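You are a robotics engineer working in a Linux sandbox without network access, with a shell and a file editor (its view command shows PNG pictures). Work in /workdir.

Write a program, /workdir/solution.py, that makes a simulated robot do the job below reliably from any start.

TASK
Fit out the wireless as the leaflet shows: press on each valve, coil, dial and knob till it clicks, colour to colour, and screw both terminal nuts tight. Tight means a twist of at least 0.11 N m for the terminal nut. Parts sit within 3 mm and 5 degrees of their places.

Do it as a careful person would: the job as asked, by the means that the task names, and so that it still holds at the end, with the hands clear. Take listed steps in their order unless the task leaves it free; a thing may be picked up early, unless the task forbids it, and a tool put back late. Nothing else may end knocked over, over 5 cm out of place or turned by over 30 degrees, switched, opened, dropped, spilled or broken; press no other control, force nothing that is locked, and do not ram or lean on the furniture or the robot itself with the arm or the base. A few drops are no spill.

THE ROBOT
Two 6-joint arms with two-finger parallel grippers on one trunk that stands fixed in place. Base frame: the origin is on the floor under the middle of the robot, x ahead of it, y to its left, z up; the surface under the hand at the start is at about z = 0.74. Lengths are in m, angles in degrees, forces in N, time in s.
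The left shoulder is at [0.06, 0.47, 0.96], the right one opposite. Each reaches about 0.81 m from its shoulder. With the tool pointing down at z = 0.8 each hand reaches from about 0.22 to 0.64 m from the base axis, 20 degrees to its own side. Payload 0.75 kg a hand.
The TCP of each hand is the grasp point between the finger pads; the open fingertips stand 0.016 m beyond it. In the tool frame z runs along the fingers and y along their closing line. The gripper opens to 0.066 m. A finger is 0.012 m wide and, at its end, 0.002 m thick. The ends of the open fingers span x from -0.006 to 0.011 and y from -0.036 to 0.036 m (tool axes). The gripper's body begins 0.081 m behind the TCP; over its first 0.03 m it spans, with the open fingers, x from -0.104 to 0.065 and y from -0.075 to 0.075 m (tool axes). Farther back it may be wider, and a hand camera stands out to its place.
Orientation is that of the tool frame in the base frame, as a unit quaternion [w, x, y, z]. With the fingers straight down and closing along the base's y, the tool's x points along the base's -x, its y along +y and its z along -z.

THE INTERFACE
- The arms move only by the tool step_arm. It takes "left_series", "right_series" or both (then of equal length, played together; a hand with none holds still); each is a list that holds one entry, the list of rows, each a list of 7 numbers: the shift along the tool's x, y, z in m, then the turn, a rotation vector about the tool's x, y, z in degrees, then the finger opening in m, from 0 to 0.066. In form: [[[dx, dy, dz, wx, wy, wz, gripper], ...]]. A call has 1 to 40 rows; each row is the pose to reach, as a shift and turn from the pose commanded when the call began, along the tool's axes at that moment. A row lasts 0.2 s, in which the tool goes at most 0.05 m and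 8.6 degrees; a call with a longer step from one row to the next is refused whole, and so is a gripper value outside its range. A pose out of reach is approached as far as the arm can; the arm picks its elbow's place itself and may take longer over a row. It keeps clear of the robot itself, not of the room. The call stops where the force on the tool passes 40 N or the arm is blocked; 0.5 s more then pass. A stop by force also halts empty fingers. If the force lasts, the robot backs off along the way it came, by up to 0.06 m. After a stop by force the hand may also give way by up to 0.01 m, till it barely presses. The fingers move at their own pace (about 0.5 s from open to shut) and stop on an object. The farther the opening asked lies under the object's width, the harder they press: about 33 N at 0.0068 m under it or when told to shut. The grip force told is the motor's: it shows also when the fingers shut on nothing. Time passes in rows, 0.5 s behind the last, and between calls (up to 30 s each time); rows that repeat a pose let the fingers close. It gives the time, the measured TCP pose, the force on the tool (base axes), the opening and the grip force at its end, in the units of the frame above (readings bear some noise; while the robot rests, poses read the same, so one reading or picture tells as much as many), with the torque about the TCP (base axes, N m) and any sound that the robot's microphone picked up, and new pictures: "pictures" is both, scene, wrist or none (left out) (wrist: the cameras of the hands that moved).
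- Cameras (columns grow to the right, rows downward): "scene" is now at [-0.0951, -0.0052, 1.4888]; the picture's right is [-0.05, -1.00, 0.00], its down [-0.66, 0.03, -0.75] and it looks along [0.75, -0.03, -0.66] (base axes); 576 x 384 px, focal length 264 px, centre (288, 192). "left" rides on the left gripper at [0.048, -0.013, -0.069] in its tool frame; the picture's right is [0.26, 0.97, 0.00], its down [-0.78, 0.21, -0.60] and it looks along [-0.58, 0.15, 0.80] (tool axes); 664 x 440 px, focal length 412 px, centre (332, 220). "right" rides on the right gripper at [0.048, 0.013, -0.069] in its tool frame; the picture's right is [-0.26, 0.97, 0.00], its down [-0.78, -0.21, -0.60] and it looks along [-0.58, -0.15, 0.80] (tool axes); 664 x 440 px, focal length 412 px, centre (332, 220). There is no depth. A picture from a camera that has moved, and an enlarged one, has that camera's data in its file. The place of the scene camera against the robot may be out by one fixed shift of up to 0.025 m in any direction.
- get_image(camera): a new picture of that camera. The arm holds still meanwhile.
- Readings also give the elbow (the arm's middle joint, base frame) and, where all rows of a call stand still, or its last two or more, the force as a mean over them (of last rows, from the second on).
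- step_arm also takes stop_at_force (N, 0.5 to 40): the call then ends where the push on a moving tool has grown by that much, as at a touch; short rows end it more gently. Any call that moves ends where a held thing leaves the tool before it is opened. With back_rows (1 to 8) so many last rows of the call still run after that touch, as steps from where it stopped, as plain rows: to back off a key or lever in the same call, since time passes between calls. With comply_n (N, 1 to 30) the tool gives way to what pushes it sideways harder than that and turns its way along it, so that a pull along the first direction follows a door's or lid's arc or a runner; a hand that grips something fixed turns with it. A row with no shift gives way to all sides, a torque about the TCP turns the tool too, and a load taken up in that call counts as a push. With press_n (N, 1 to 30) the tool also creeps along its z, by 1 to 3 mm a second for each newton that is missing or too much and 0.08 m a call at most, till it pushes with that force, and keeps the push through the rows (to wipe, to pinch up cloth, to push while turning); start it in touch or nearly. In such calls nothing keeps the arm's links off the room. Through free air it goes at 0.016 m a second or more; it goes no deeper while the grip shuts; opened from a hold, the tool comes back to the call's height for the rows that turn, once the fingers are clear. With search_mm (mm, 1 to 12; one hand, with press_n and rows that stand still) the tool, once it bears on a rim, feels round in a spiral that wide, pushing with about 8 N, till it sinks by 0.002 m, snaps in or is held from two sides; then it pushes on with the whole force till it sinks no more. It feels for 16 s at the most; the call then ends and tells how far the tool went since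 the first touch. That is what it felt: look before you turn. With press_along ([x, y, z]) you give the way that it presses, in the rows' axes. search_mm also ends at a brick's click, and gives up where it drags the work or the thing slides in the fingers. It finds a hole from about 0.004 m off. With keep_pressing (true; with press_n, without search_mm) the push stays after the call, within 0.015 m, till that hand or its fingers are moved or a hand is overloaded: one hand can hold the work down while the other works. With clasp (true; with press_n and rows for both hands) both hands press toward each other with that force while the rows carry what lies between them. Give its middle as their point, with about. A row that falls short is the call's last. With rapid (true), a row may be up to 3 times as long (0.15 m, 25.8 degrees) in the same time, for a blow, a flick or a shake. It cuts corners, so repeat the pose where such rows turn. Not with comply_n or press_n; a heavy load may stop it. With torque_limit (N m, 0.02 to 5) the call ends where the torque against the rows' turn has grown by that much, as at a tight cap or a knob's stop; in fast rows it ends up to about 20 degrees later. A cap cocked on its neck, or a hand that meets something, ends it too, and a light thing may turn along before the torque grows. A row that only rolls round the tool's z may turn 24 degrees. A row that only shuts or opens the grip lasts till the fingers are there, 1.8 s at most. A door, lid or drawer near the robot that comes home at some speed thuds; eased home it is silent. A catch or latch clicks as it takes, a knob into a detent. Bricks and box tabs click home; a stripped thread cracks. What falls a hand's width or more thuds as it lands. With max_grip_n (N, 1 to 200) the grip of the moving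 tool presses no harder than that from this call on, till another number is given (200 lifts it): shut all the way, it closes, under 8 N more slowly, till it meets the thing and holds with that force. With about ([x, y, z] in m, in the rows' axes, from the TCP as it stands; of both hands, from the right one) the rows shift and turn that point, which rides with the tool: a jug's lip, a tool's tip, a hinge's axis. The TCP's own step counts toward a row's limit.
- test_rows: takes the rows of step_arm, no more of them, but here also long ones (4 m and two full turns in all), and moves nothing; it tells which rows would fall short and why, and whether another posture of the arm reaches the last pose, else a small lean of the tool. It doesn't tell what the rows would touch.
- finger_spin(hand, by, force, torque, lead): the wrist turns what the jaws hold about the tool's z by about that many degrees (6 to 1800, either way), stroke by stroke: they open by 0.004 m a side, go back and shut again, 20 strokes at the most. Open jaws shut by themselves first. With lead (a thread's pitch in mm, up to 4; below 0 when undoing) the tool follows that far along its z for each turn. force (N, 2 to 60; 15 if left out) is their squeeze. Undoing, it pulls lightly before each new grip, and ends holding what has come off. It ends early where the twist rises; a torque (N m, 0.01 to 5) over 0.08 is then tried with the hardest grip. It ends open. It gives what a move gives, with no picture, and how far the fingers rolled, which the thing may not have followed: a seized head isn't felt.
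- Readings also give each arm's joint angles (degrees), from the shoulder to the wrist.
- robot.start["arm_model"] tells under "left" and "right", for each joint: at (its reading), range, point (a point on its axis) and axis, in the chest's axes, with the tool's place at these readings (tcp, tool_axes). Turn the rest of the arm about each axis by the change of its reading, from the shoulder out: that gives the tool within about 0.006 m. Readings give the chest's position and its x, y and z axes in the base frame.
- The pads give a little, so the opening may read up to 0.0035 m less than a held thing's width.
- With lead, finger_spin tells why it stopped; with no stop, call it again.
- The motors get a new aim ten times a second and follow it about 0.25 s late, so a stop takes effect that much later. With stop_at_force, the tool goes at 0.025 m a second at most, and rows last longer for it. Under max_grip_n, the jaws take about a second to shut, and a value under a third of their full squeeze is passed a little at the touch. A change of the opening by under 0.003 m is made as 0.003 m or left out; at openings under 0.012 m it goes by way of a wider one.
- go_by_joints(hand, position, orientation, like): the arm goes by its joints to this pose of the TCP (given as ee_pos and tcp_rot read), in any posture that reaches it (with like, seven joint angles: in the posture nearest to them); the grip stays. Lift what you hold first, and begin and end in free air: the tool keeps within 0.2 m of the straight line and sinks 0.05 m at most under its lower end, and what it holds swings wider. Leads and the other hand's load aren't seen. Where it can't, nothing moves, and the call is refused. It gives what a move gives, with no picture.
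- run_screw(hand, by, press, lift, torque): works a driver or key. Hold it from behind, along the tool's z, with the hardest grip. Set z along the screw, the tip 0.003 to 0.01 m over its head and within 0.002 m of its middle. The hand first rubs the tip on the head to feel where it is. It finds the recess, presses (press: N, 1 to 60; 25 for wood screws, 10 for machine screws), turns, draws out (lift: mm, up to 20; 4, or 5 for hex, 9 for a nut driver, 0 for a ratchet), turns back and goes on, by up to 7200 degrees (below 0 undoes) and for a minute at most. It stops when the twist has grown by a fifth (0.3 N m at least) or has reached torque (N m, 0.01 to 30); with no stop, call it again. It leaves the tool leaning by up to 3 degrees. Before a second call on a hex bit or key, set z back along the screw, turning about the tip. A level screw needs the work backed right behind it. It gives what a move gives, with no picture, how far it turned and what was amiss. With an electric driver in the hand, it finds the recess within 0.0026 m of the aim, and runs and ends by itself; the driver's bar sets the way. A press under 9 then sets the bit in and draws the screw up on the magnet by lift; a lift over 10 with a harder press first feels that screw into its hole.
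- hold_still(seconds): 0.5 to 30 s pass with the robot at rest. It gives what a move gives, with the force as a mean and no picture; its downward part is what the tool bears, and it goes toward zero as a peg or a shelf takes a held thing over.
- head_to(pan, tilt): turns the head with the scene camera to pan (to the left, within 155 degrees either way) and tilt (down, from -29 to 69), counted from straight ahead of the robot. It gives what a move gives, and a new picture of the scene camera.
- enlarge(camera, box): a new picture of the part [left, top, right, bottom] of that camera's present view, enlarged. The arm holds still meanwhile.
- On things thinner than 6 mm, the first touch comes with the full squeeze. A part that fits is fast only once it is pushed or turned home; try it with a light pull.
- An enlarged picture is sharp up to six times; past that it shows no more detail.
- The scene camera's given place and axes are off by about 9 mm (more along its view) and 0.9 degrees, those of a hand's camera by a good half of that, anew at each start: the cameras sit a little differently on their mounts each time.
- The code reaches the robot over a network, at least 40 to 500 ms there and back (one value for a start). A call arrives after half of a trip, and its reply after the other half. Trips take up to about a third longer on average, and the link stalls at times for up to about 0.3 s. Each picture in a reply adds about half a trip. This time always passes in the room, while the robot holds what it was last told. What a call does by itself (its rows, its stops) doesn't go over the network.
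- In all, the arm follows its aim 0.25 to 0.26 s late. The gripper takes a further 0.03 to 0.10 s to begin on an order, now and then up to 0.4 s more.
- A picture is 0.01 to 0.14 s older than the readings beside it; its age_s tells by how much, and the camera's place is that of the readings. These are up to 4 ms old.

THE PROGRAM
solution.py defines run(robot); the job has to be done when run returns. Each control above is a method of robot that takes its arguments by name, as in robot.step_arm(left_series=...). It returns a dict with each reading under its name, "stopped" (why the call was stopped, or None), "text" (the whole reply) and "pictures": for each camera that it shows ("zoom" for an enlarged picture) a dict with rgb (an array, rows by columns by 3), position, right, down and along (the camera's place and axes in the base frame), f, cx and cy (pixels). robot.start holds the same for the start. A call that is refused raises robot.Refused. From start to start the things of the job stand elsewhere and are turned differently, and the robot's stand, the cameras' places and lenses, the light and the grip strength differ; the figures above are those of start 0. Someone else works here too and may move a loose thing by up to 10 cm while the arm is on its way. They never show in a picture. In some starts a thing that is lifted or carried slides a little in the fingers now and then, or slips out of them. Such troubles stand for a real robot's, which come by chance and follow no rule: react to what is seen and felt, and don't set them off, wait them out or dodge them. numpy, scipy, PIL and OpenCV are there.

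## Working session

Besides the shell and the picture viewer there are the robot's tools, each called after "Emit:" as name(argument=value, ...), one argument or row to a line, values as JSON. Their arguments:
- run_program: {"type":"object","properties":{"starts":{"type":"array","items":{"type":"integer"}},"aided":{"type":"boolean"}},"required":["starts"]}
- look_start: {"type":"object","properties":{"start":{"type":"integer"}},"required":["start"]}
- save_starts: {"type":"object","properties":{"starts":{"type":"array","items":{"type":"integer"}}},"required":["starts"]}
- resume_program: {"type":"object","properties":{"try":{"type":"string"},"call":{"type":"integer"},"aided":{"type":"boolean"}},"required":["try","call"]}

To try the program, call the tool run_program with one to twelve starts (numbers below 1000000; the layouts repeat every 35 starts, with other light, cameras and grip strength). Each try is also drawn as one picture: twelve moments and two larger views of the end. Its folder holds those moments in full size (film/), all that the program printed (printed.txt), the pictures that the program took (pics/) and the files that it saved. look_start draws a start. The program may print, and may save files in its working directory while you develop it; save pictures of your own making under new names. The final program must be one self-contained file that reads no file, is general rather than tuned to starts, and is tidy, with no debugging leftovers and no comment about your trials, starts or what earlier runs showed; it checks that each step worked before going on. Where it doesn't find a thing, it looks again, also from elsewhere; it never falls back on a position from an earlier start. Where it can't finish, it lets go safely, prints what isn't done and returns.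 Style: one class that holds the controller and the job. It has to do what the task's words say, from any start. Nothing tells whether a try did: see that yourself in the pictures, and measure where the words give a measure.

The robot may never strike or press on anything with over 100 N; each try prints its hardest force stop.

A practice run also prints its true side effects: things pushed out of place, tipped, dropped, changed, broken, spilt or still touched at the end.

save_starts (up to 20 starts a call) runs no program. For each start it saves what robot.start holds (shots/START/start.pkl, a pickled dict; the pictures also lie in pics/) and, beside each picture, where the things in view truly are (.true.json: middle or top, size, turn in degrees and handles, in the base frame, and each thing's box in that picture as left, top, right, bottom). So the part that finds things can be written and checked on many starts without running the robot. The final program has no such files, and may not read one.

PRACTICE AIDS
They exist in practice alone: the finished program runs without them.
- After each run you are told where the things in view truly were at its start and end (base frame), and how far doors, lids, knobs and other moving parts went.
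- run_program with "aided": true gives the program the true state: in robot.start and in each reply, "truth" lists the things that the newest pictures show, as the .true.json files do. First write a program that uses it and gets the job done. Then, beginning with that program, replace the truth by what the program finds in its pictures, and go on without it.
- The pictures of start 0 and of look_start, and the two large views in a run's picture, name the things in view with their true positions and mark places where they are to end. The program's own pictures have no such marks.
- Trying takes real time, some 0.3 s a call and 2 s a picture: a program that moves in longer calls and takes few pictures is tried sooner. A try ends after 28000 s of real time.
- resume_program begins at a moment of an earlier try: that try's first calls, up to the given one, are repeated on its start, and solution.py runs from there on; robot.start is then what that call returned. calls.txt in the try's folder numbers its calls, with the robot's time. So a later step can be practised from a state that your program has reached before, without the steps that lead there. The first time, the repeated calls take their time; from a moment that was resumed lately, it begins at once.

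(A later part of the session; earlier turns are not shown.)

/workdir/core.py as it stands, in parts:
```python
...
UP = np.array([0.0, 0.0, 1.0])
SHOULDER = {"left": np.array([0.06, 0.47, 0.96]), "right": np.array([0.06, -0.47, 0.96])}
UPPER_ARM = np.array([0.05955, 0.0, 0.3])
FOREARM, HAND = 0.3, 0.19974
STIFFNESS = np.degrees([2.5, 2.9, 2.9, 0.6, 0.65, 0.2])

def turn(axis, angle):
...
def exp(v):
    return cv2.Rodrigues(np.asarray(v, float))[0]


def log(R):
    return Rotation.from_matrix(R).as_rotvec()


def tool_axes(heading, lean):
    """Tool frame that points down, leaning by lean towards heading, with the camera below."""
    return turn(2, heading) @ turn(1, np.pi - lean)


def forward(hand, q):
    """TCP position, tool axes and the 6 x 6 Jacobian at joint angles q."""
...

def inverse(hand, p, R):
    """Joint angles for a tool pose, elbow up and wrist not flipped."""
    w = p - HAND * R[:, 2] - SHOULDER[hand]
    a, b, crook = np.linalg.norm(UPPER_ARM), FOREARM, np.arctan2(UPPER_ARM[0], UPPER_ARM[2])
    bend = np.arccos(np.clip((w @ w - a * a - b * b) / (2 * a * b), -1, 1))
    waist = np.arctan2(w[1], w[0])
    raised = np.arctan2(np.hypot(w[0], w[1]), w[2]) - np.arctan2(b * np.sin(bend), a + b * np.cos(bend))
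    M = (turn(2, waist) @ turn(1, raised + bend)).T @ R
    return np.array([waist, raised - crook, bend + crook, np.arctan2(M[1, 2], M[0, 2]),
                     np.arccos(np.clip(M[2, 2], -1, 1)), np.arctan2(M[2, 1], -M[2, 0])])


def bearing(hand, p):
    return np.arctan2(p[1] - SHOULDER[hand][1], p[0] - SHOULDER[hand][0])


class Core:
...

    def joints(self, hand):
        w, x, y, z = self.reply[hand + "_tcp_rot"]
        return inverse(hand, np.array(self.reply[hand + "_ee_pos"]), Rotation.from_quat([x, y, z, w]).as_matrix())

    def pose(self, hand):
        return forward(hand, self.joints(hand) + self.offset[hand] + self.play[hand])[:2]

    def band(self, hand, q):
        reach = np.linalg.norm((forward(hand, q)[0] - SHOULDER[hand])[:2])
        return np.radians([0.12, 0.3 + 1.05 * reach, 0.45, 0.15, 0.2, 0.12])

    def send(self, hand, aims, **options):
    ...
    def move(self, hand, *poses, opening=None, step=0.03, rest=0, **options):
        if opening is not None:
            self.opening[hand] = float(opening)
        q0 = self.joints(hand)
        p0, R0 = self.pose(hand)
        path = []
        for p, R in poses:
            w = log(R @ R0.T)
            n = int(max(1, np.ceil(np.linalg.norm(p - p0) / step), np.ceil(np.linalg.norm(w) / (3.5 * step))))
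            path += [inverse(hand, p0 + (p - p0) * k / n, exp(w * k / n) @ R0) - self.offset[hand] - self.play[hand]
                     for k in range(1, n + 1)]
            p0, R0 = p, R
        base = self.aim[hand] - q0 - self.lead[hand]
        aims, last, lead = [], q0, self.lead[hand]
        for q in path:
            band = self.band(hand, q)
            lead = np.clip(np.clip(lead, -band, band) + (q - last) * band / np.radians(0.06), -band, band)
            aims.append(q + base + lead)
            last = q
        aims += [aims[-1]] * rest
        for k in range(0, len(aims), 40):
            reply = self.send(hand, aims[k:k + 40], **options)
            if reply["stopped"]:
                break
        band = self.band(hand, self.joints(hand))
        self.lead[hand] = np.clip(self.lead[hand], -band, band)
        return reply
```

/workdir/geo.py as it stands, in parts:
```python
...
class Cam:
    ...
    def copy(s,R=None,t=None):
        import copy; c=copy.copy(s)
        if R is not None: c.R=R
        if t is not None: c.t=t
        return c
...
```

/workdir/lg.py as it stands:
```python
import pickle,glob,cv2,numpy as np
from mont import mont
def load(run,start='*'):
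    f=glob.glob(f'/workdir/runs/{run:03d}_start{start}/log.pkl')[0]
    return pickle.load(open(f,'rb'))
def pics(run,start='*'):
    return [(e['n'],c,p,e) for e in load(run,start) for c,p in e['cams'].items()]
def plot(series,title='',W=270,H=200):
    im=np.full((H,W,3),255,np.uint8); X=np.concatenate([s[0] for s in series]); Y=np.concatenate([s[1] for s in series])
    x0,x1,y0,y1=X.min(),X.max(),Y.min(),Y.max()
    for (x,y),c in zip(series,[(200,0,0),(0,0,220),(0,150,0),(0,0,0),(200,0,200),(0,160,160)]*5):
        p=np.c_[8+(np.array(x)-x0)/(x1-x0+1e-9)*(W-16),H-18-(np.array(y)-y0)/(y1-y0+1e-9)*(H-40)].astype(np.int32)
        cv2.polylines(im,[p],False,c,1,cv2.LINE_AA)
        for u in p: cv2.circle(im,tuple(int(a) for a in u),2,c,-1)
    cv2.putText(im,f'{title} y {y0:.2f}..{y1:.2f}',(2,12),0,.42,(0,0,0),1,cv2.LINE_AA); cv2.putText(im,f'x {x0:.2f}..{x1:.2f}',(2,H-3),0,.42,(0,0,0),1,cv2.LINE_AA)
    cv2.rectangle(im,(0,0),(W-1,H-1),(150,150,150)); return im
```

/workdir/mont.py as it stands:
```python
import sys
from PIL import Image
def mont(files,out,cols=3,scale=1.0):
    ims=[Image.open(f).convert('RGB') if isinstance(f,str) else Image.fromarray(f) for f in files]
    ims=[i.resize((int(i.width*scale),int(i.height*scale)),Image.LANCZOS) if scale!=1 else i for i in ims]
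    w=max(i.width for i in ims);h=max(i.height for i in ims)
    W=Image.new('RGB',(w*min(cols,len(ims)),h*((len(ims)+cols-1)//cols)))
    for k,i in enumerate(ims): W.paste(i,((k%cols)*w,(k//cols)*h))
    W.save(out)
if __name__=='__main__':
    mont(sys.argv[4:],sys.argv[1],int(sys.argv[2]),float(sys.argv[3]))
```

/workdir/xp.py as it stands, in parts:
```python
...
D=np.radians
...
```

View /workdir/v/a.png

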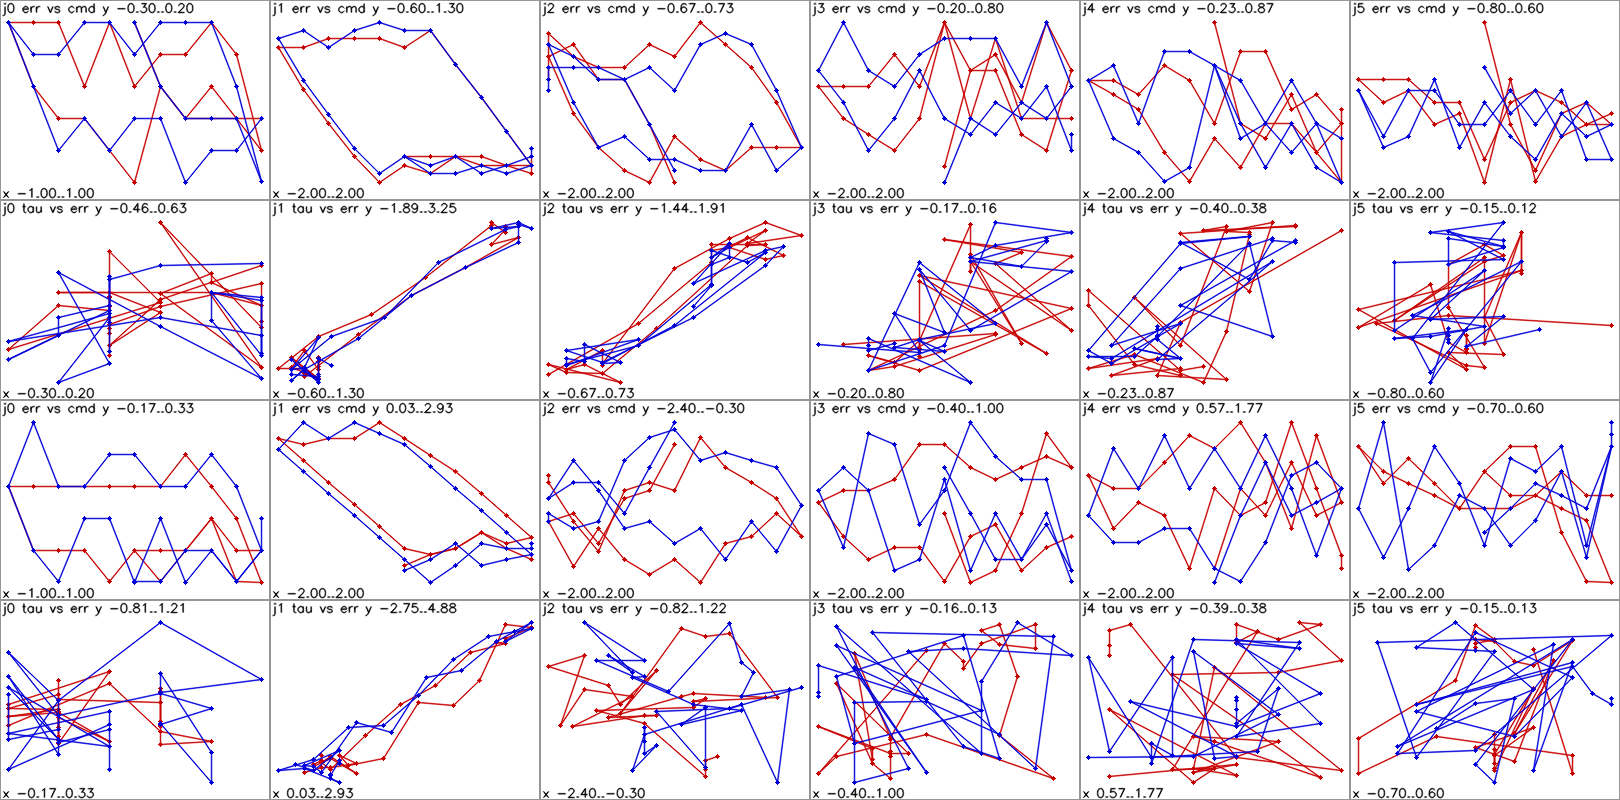

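Emit:
run_program(
  starts=[10],
  aided=true,
)

```text
start 10: the program crashed; ended at 26 s after 15 calls; force stops 0; side effects: none; picture: runs/012_start10/film.png
truly, at the start (base frame, m): valve wireless middle [0.593, -0.027, 0.776], turned -86.0 degrees; red valve middle [0.554, -0.4, 0.784], turned -103.0 degrees; yellow valve middle [0.675, -0.288, 0.784], turned -107.0 degrees; green valve middle [0.585, -0.273, 0.784], turned -67.0 degrees; blue valve middle [0.623, -0.354, 0.784], turned -113.0 degrees; orange coil middle [0.654, 0.221, 0.777], turned -83.0 degrees; purple coil middle [0.721, 0.328, 0.77], turned -85.0 degrees; large brown dial middle [0.535, 0.239, 0.752], turned -75.0 degrees; large brown dial middle [0.47, 0.341, 0.752], turned -116.0 degrees; small cream knob middle [0.434, -0.194, 0.749], turned -104.0 degrees; small cream knob middle [0.499, -0.263, 0.749], turned -80.0 degrees; small cream knob middle [0.484, -0.439, 0.749], turned -89.0 degrees; small cream knob middle [0.465, 0.26, 0.749], turned -56.0 degrees; terminal nut middle [0.386, 0.185, 0.748], turned -65.0 degrees; terminal nut middle [0.568, 0.385, 0.748], turned -101.0 degrees
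truly, at the end (base frame, m): valve wireless middle [0.593, -0.027, 0.776], turned -86.0 degrees; red valve middle [0.554, -0.4, 0.784], turned -103.0 degrees; yellow valve middle [0.675, -0.288, 0.784], turned -107.0 degrees; green valve middle [0.585, -0.273, 0.784], turned -67.0 degrees; blue valve middle [0.623, -0.354, 0.784], turned -113.0 degrees; orange coil middle [0.654, 0.221, 0.777], turned -83.0 degrees; purple coil middle [0.721, 0.328, 0.77], turned -85.0 degrees; large brown dial middle [0.535, 0.239, 0.752], turned -75.0 degrees; large brown dial middle [0.47, 0.341, 0.752], turned -116.0 degrees; small cream knob middle [0.434, -0.194, 0.749], turned -104.0 degrees; small cream knob middle [0.499, -0.263, 0.749], turned -80.0 degrees; small cream knob middle [0.484, -0.439, 0.749], turned -89.0 degrees; small cream knob middle [0.465, 0.26, 0.749], turned -56.0 degrees; terminal nut middle [0.386, 0.185, 0.748], turned -65.0 degrees; terminal nut middle [0.568, 0.385, 0.748], turned -101.0 degrees
Traceback (most recent call last):
  File "solution.py", line 16, in run
    view(h,[0.554,-0.4,0.784],45,0.10,0.02,200)
    ~~~~^^^^^^^^^^^^^^^^^^^^^^^^^^^^^^^^^^^^^^^
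  File "solution.py", line 9, in view
    x.move(h,(np.r_[p0[:2],max(hi,p0[2])],R0),(np.r_[p[:2],hi],R),(p+0.01*UP,R)); x.move(h,(p,R),step=0.005,rest=2,pictures='wrist'); x.zoomat(h,P,w); x.log[-1]['at']=P; x.log[-1]['hand']=h
                                                                                  ~~~~~~^^^^^^^^^^^^^^^^^^^^^^^^^^^^^^^^^^^^^^^^^^^^
  File "/workdir/core.py", line 125, in move
    reply = self.send(hand, aims[k:k + 40], **options)
  File "/workdir/core.py", line 99, in send
    reply = self.call("step_arm", **{hand + "_series": [rows]}, **options)
  File "/workdir/xp.py", line 17, in call
    r=super().call(name,**k); s.n+=1; s.seetruth(r)
  File "/workdir/core.py", line 75, in call
    reply = getattr(self.robot, name)(**args)
Refused: row 1 steps farther than a row can; nothing moved
```

```bash
cd /workdir; rm v/a.png; python3 -c "
from lg import *
P=pics(12); Z=[(n,p) for n,c,p,e in P if c=='zoom']; print([n for n,p in Z])
mont([p['rgb'][::-1,::-1][:,82:582] for n,p in Z],'v/a.png',6,0.62)
"
```

```text
Traceback (most recent call last):
  File "<string>", line 3, in <module>
    P=pics(12); Z=[(n,p) for n,c,p,e in P if c=='zoom']; print([n for n,p in Z])
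  File "/workdir/lg.py", line 7, in pics
    return [(e['n'],c,p,e) for e in load(run,start) for c,p in e['cams'].items()]
                                    ~~~~^^^^^^^^^^^
  File "/workdir/lg.py", line 4, in load
    f=glob.glob(f'/workdir/runs/{run:03d}_start{start}/log.pkl')[0]
      ~~~~~~~~~~~~~~~~~~~~~~~~~~~~~~~~~~~~~~~~~~~~~~~~~~~~~~~~~~^^^
IndexError: list index out of range
```

View /workdir/v/a.png

```text
The path /workdir/v/a.png does not exist. Please provide a valid path.
```

```bash
cd /workdir; python3 - <<'E'
s=open('core.py').read()
a=s.index('def inverse'); b=s.index('def bearing')
s=s[:a]+'''def seed(hand, p, R):
    """Closed-form joint angles for a tool pose, elbow up and the forearm rolled as little as may be."""
    w = p - HAND * R[:, 2] - SHOULDER[hand]
    a, b, crook = np.linalg.norm(UPPER_ARM), FOREARM, np.arctan2(UPPER_ARM[0], UPPER_ARM[2])
    bend = np.arccos(np.clip((w @ w - a * a - b * b) / (2 * a * b), -1, 0.98))
    waist = np.arctan2(w[1], w[0])
    raised = np.arctan2(np.hypot(w[0], w[1]), w[2]) - np.arctan2(b * np.sin(bend), a + b * np.cos(bend))
    M = (turn(2, waist) @ turn(1, raised + bend)).T @ R
    side = 1.0 if M[0, 2] >= 0 else -1.0
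    roll = np.arctan2(side * M[1, 2], side * M[0, 2]) * min(1.0, np.hypot(M[0, 2], M[1, 2]) / 0.1)
    pitch = side * np.arccos(np.clip(M[2, 2], -1, 1))
    M = (turn(2, roll) @ turn(1, pitch)).T @ M
    return np.array([waist, raised - crook, bend + crook, roll, pitch, np.arctan2(M[1, 0], M[0, 0])])


def inverse(hand, p, R, tip=np.zeros(3), firm=1.0, near=None):
    """Joint angles that put the point tip of the tool at p and turn the tool to R.

    firm weighs the heading about the vertical: a round part leaves it nearly free.
    """
    q = seed(hand, p - R @ tip, R) if near is None else near.copy()
    rest = np.zeros(6) if near is None else near
    up = R.T @ UP
    for _ in range(30):
        at, axes, J = forward(hand, q)
        arm = axes @ tip
        level = np.cross(axes @ up, UP)
        spin = log(R @ (exp(level) @ axes).T)[2]
        A = np.r_[J[:3] + np.cross(J[3:].T, arm).T, J[3:5] * 0.1, J[5:] * 0.03 * firm, [np.eye(6)[3] * 0.001]]
        miss = np.r_[p - at - arm, level[:2] * 0.1, spin * 0.03 * firm, (rest[3] - q[3]) * 0.001]
        step = np.linalg.solve(A.T @ A + 1e-7 * np.eye(6), A.T @ miss)
        q += step / max(1.0, np.abs(step).max() / 0.2)
        q[2] = max(q[2], STRAIGHTEST)
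        if np.abs(step).max() < 1e-5:
            break
    return q


def between(hand, q0, q1, step):
    """Joint angles along a straight line of the TCP from q0 to q1, at most step apart."""
    (p0, R0, _), (p1, R1, _) = forward(hand, q0), forward(hand, q1)
    swing = max(np.linalg.norm(log(R1 @ R0.T)), np.abs(q1 - q0).max() * 0.7)
    n = int(max(1, np.ceil(np.linalg.norm(p1 - p0) / step), np.ceil(swing / (3.2 * step))))
    path = []
    for k in np.arange(1, n + 1) / n:
        q = q0 + k * (q1 - q0)
        for _ in range(3):
            p, _, J = forward(hand, q)
            A = J[:3] @ LEVEL_MOVES
            q = q + LEVEL_MOVES @ np.linalg.solve(A.T @ A + 1e-4 * np.eye(3), A.T @ (p0 + k * (p1 - p0) - p))
        path.append(q)
    return path


'''+s[b:]
s=s.replace("STIFFNESS =","STRAIGHTEST = np.radians(21)\nLEVEL_MOVES = np.array([[1, 0, 0], [0, 1, 0], [0, 0, 1], [0, 0, 0], [0, -1, -1], [0, 0, 0.0]])\nSTIFFNESS =")
a=s.index('    def joints'); b=s.index('    def pose')
s=s[:a]+'''    def joints(self, hand):
        """The motors' angles, sharpened by the finer reading of the tool's place."""
        q = np.radians(self.reply[hand + "_joint angles"])[[0, 1, 3, 4, 5, 6]]
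        q *= [1, 1, 1, 1, 1, 1] if hand == "right" else [-1, 1, 1, -1, 1, -1]
        p, _, J = forward(hand, q)
        return q + J[:3].T @ np.linalg.solve(J[:3] @ J[:3].T + 0.005 * np.eye(3), self.reply[hand + "_ee_pos"] - p)

    def posture(self, hand):
        return self.joints(hand) + self.offset[hand] + self.play[hand]

'''+s[b:]
s=s.replace("forward(hand, self.joints(hand) + self.offset[hand] + self.play[hand])[:2]","forward(hand, self.posture(hand))[:2]")
a=s.index('        p0, R0 = self.pose(hand)\n        path'); b=s.index('        base = self.aim')
s=s[:a]+'''        path, last = [], self.posture(hand)
        for goal in poses:
            goal = inverse(hand, *goal) if isinstance(goal, tuple) else goal
            path += [q - self.offset[hand] - self.play[hand] for q in between(hand, last, goal, step)]
            last = goal
'''+s[b:]
s=s.replace("[0.12, 0.3 + 1.05 * reach, 0.45, 0.15, 0.2, 0.12]","[0.15, 0.25 + 1.0 * reach, 0.45, 0.15, 0.2, 0.12]")
open('core.py','w').write(s)
s=open('xp.py').read()
s=s.replace("        s.T={};","        import atexit; atexit.register(s.save)\n        s.T={};")
open('xp.py','w').write(s)
E
python3 - <<'E'
from xp import *
from lg import *
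h='right'
for P,t in (([0.455,-0.41,0.8],45),([0.66,0,0.86],60),([0.5,-0.1,0.8],0),([0.5,-0.35,0.8],35)):
    P=np.array(P); R=tool_axes(bearing(h,P)+0.02,D(t))
    for firm in (1,0.03):
        t0=time.time(); q=inverse(h,P,R,firm=firm); p,R2,_=forward(h,q); print(np.degrees(q),(p-P)*1000,np.degrees(log(R2@R.T)),time.time()-t0)
r=[]
for e in load(7):
    if 'left_ee_pos' in e:
        class B: start=e
        c=Core(B)
        for h in SHOULDER: r.append((forward(h,c.joints(h))[0]-e[h+'_ee_pos'])*1000)
print(np.mean(r,0),np.std(r,0))
E
```

```text
[  8.02  19.4  140.62  -2.94 -25.04   1.42] [-0.  0. -0.] [-0.   -0.   -0.01] 0.0014185905456542969
[  8.57  19.4  140.63  -0.32 -25.03   0.15] [-0.  0. -0.] [-0.   -0.   -1.02] 0.0014460086822509766
[37.74 65.47 38.13  4.46 16.46 -5.  ] [-0.  0.  0.] [-0.   -0.   -0.02] 0.0007221698760986328
[38.06 65.45 38.17  0.22 16.38 -0.25] [-0.  0.  0.] [-0.   -0.   -1.09] 0.00177001953125
[40.06 57.02 47.19 -0.   75.79 -1.15] [ 0. -0. -0.] [-0.  0. -0.] 0.00046133995056152344
[40.06 57.02 47.19 -0.   75.79 -1.15] [ 0. -0. -0.] [-0.  0. -0.] 0.0004317760467529297
[ 15.15  23.29 122.63 -14.45  -0.99  13.95] [-0.01  0.02 -0.01] [-0.08 -0.06 -0.69] 0.0017993450164794922
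[ 15.25  23.29 122.61  -0.02  -0.9    0.02] [-0.  0. -0.] [-0.   -0.   -1.15] 0.001760721206665039
[-0.  0.  0.] [0.01 0.01 0.01]
```

Emit:
run_program(
  starts=[10],
  aided=true,
)

```text
start 10: the program crashed; ended at 55 s after 32 calls; force stops 1, the hardest at 40 N; side effects: wireless is still touched; picture: runs/013_start10/film.png
truly, at the start (base frame, m): valve wireless middle [0.593, -0.027, 0.776], turned -86.0 degrees; red valve middle [0.554, -0.4, 0.784], turned -103.0 degrees; yellow valve middle [0.675, -0.288, 0.784], turned -107.0 degrees; green valve middle [0.585, -0.273, 0.784], turned -67.0 degrees; blue valve middle [0.623, -0.354, 0.784], turned -113.0 degrees; orange coil middle [0.654, 0.221, 0.777], turned -83.0 degrees; purple coil middle [0.721, 0.328, 0.77], turned -85.0 degrees; large brown dial middle [0.535, 0.239, 0.752], turned -75.0 degrees; large brown dial middle [0.47, 0.341, 0.752], turned -116.0 degrees; small cream knob middle [0.434, -0.194, 0.749], turned -104.0 degrees; small cream knob middle [0.499, -0.263, 0.749], turned -80.0 degrees; small cream knob middle [0.484, -0.439, 0.749], turned -89.0 degrees; small cream knob middle [0.465, 0.26, 0.749], turned -56.0 degrees; terminal nut middle [0.386, 0.185, 0.748], turned -65.0 degrees; terminal nut middle [0.568, 0.385, 0.748], turned -101.0 degrees
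truly, at the end (base frame, m): valve wireless middle [0.593, -0.027, 0.776], turned -86.0 degrees; green valve middle [0.585, -0.273, 0.784], turned -67.0 degrees; blue valve middle [0.623, -0.354, 0.784], turned -113.0 degrees; orange coil middle [0.654, 0.221, 0.777], turned -83.0 degrees; purple coil middle [0.721, 0.328, 0.77], turned -85.0 degrees; large brown dial middle [0.535, 0.239, 0.752], turned -75.0 degrees; large brown dial middle [0.47, 0.341, 0.752], turned -116.0 degrees; small cream knob middle [0.434, -0.194, 0.749], turned -104.0 degrees; small cream knob middle [0.499, -0.263, 0.749], turned -80.0 degrees; small cream knob middle [0.484, -0.439, 0.749], turned -89.0 degrees; small cream knob middle [0.465, 0.26, 0.749], turned -56.0 degrees; terminal nut middle [0.386, 0.185, 0.748], turned -65.0 degrees; terminal nut middle [0.568, 0.385, 0.748], turned -101.0 degrees; leaflet middle [0.848, -0.006, 0.873], turned -86.0 degrees
Traceback (most recent call last):
  File "solution.py", line 22, in run
    view(h,ch(139,62,60),5,0.0,0.05,110)
    ~~~~^^^^^^^^^^^^^^^^^^^^^^^^^^^^^^^^
  File "solution.py", line 9, in view
    x.move(h,(np.r_[p0[:2],max(hi,p0[2])],R0),(np.r_[p[:2],hi],R),(p+0.01*UP,R)); x.move(h,(p,R),step=0.005,rest=2,pictures='wrist'); x.zoomat(h,P,w); x.log[-1]['at']=P; x.log[-1]['hand']=h
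    ~~~~~~^^^^^^^^^^^^^^^^^^^^^^^^^^^^^^^^^^^^^^^^^^^^^^^^^^^^^^^^^^^^^^^^^^^^^^
  File "/workdir/core.py", line 172, in move
    reply = self.send(hand, aims[k:k + 40], **options)
  File "/workdir/core.py", line 149, in send
    reply = self.call("step_arm", **{hand + "_series": [rows]}, **options)
  File "/workdir/xp.py", line 18, in call
    r=super().call(name,**k); s.n+=1; s.seetruth(r)
  File "/workdir/core.py", line 119, in call
    reply = getattr(self.robot, name)(**args)
Refused: row 1 steps farther than a row can; nothing moved
```

```bash
cd /workdir; python3 -c "
from lg import *
P=pics(13); Z=[(n,p) for n,c,p,e in P if c=='zoom']; print([n for n,p in Z])
mont([p['rgb'][::-1,::-1][:,82:582] for n,p in Z],'v/a.png',6,0.62)
"
```

```text
[10, 13, 16, 19, 22, 25, 28, 31]
```

View /workdir/v/a.png

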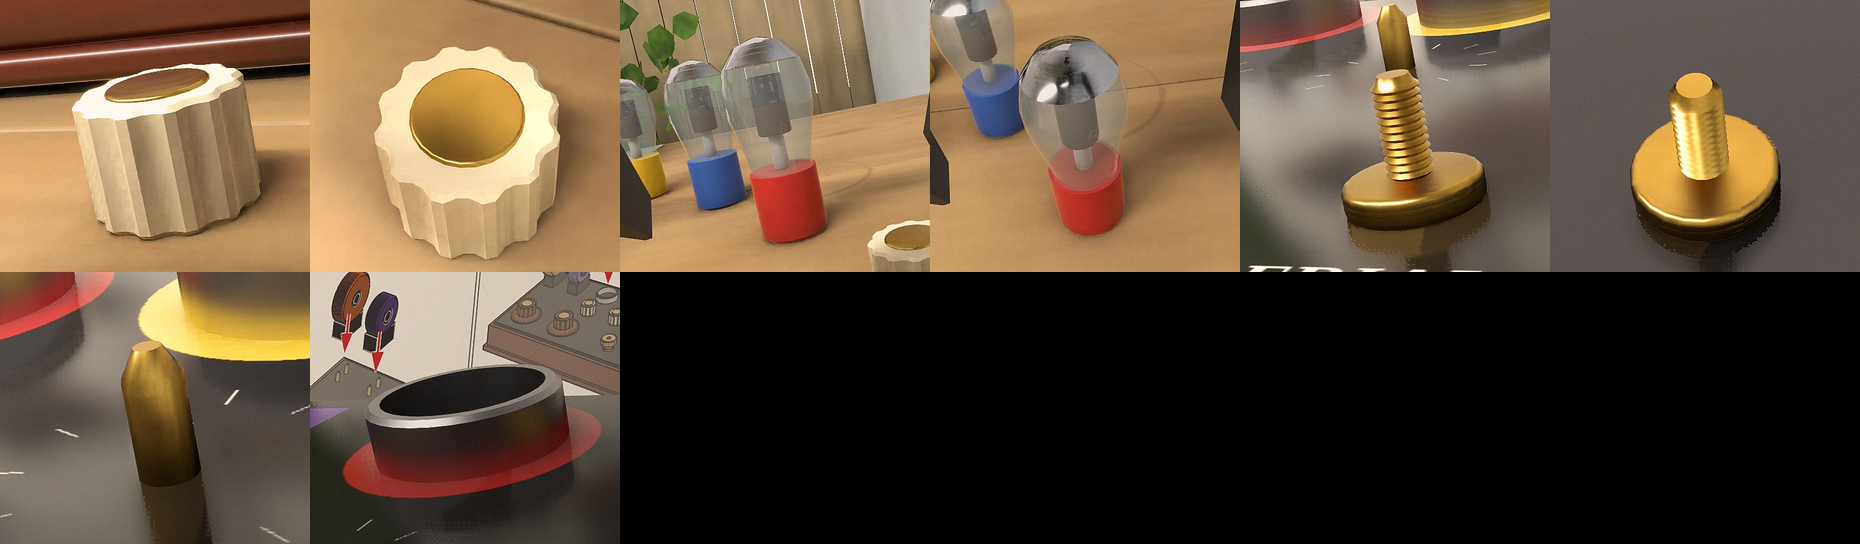

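```bash
cd /workdir && ls && cat core.py
```

```text
D.pkl
M.pkl
V.pkl
__pycache__
ba.py
ba2.py
core.py
dev.py
geo.py
k1.py
k2.py
k3.py
k4.py
kin.py
lay.py
lg.py
mont.py
pics
rr.sh
runs
shots
solution.py
start0
v
xp.py
import numpy as np
import cv2
from scipy.spatial.transform import Rotation

TABLE = 0.74
UP = np.array([0.0, 0.0, 1.0])
SHOULDER = {"left": np.array([0.06, 0.47, 0.96]), "right": np.array([0.06, -0.47, 0.96])}
UPPER_ARM = np.array([0.05955, 0.0, 0.3])
FOREARM, HAND = 0.3, 0.19974
STRAIGHTEST = np.radians(21)
LEVEL_MOVES = np.array([[1, 0, 0], [0, 1, 0], [0, 0, 1], [0, 0, 0], [0, -1, -1], [0, 0, 0.0]])
STIFFNESS = np.degrees([2.5, 2.9, 2.9, 0.6, 0.65, 0.2])


def turn(axis, angle):
    c, s = np.cos(angle), np.sin(angle)
    i, j = (axis + 1) % 3, (axis + 2) % 3
    R = np.eye(3)
    R[i, i] = R[j, j] = c
    R[j, i], R[i, j] = s, -s
    return R


def exp(v):
    return cv2.Rodrigues(np.asarray(v, float))[0]


def log(R):
    return Rotation.from_matrix(R).as_rotvec()


def tool_axes(heading, lean):
    """Tool frame that points down, leaning by lean towards heading, with the camera below."""
    return turn(2, heading) @ turn(1, np.pi - lean)


def forward(hand, q):
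    """TCP position, tool axes and the 6 x 6 Jacobian at joint angles q."""
    p, R, axes, points = SHOULDER[hand], np.eye(3), [], []
    links = (None, UPPER_ARM, FOREARM * UP, None, None, HAND * UP)
    for axis, angle, link in zip((2, 1, 1, 2, 1, 2), q, links):
        R = R @ turn(axis, angle)
        axes.append(R[:, axis])
        points.append(p)
        if link is not None:
            p = p + R @ link
    return p, R, np.r_[np.cross(axes, p - np.array(points)).T, np.transpose(axes)]


def seed(hand, p, R):
    """Closed-form joint angles for a tool pose, elbow up and the forearm rolled as little as may be."""
    w = p - HAND * R[:, 2] - SHOULDER[hand]
    a, b, crook = np.linalg.norm(UPPER_ARM), FOREARM, np.arctan2(UPPER_ARM[0], UPPER_ARM[2])
    bend = np.arccos(np.clip((w @ w - a * a - b * b) / (2 * a * b), -1, 0.98))
    waist = np.arctan2(w[1], w[0])
    raised = np.arctan2(np.hypot(w[0], w[1]), w[2]) - np.arctan2(b * np.sin(bend), a + b * np.cos(bend))
    M = (turn(2, waist) @ turn(1, raised + bend)).T @ R
    side = 1.0 if M[0, 2] >= 0 else -1.0
    roll = np.arctan2(side * M[1, 2], side * M[0, 2]) * min(1.0, np.hypot(M[0, 2], M[1, 2]) / 0.1)
    pitch = side * np.arccos(np.clip(M[2, 2], -1, 1))
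    M = (turn(2, roll) @ turn(1, pitch)).T @ M
    return np.array([waist, raised - crook, bend + crook, roll, pitch, np.arctan2(M[1, 0], M[0, 0])])


def inverse(hand, p, R, tip=np.zeros(3), firm=1.0, near=None):
    """Joint angles that put the point tip of the tool at p and turn the tool to R.

    firm weighs the heading about the vertical: a round part leaves it nearly free.
    """
    q = seed(hand, p - R @ tip, R) if near is None else near.copy()
    rest = np.zeros(6) if near is None else near
    up = R.T @ UP
    for _ in range(30):
        at, axes, J = forward(hand, q)
        arm = axes @ tip
        level = np.cross(axes @ up, UP)
        spin = log(R @ (exp(level) @ axes).T)[2]
        A = np.r_[J[:3] + np.cross(J[3:].T, arm).T, J[3:5] * 0.1, J[5:] * 0.03 * firm, [np.eye(6)[3] * 0.001]]
        miss = np.r_[p - at - arm, level[:2] * 0.1, spin * 0.03 * firm, (rest[3] - q[3]) * 0.001]
        step = np.linalg.solve(A.T @ A + 1e-7 * np.eye(6), A.T @ miss)
        q += step / max(1.0, np.abs(step).max() / 0.2)
        q[2] = max(q[2], STRAIGHTEST)
        if np.abs(step).max() < 1e-5:
            break
    return q


def between(hand, q0, q1, step):
    """Joint angles along a straight line of the TCP from q0 to q1, at most step apart."""
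    (p0, R0, _), (p1, R1, _) = forward(hand, q0), forward(hand, q1)
    swing = max(np.linalg.norm(log(R1 @ R0.T)), np.abs(q1 - q0).max() * 0.7)
    n = int(max(1, np.ceil(np.linalg.norm(p1 - p0) / step), np.ceil(swing / (3.2 * step))))
    path = []
    for k in np.arange(1, n + 1) / n:
        q = q0 + k * (q1 - q0)
        for _ in range(3):
            p, _, J = forward(hand, q)
            A = J[:3] @ LEVEL_MOVES
            q = q + LEVEL_MOVES @ np.linalg.solve(A.T @ A + 1e-4 * np.eye(3), A.T @ (p0 + k * (p1 - p0) - p))
        path.append(q)
    return path


def bearing(hand, p):
    return np.arctan2(p[1] - SHOULDER[hand][1], p[0] - SHOULDER[hand][0])


class Core:
    def __init__(self, robot):
        self.robot = robot
        self.reply = robot.start
        self.offset = {h: np.zeros(6) for h in SHOULDER}
        self.play = {h: np.zeros(6) for h in SHOULDER}
        self.aim = {h: self.joints(h) for h in SHOULDER}
        self.lead = {h: np.zeros(6) for h in SHOULDER}
        self.opening = {h: 0.066 for h in SHOULDER}

    def call(self, name, **args):
        reply = getattr(self.robot, name)(**args)
        if "left_ee_pos" in reply:
            self.reply = reply
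        return reply

    def joints(self, hand):
        """The motors' angles, sharpened by the finer reading of the tool's place."""
        q = np.radians(self.reply[hand + "_joint angles"])[[0, 1, 3, 4, 5, 6]]
        q *= [1, 1, 1, 1, 1, 1] if hand == "right" else [-1, 1, 1, -1, 1, -1]
        p, _, J = forward(hand, q)
        return q + J[:3].T @ np.linalg.solve(J[:3] @ J[:3].T + 0.005 * np.eye(3), self.reply[hand + "_ee_pos"] - p)

    def posture(self, hand):
        return self.joints(hand) + self.offset[hand] + self.play[hand]

    def pose(self, hand):
        return forward(hand, self.posture(hand))[:2]

    def band(self, hand, q):
        reach = np.linalg.norm((forward(hand, q)[0] - SHOULDER[hand])[:2])
        return np.radians([0.15, 0.25 + 1.0 * reach, 0.45, 0.15, 0.2, 0.12])

    def send(self, hand, aims, **options):
        """Play a list of joint aims as rows."""
        p0, R0, _ = forward(hand, self.aim[hand])
        rows = []
        for q in aims:
            p, R, _ = forward(hand, q)
            rows.append([*map(float, R0.T @ (p - p0)), *map(float, np.degrees(log(R0.T @ R))), self.opening[hand]])
        before, aimed = self.joints(hand), self.aim[hand]
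        reply = self.call("step_arm", **{hand + "_series": [rows]}, **options)
        self.aim[hand] = aims[-1]
        self.lead[hand] = self.lead[hand] + (aims[-1] - aimed) - (self.joints(hand) - before)
        return reply

    def move(self, hand, *poses, opening=None, step=0.03, rest=0, **options):
        if opening is not None:
            self.opening[hand] = float(opening)
        q0 = self.joints(hand)
        path, last = [], self.posture(hand)
        for goal in poses:
            goal = inverse(hand, *goal) if isinstance(goal, tuple) else goal
            path += [q - self.offset[hand] - self.play[hand] for q in between(hand, last, goal, step)]
            last = goal
        base = self.aim[hand] - q0 - self.lead[hand]
        aims, last, lead = [], q0, self.lead[hand]
        for q in path:
            band = self.band(hand, q)
            lead = np.clip(np.clip(lead, -band, band) + (q - last) * band / np.radians(0.06), -band, band)
            aims.append(q + base + lead)
            last = q
        aims += [aims[-1]] * rest
        for k in range(0, len(aims), 40):
            reply = self.send(hand, aims[k:k + 40], **options)
            if reply["stopped"]:
                break
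        band = self.band(hand, self.joints(hand))
        self.lead[hand] = np.clip(self.lead[hand], -band, band)
        return reply
```

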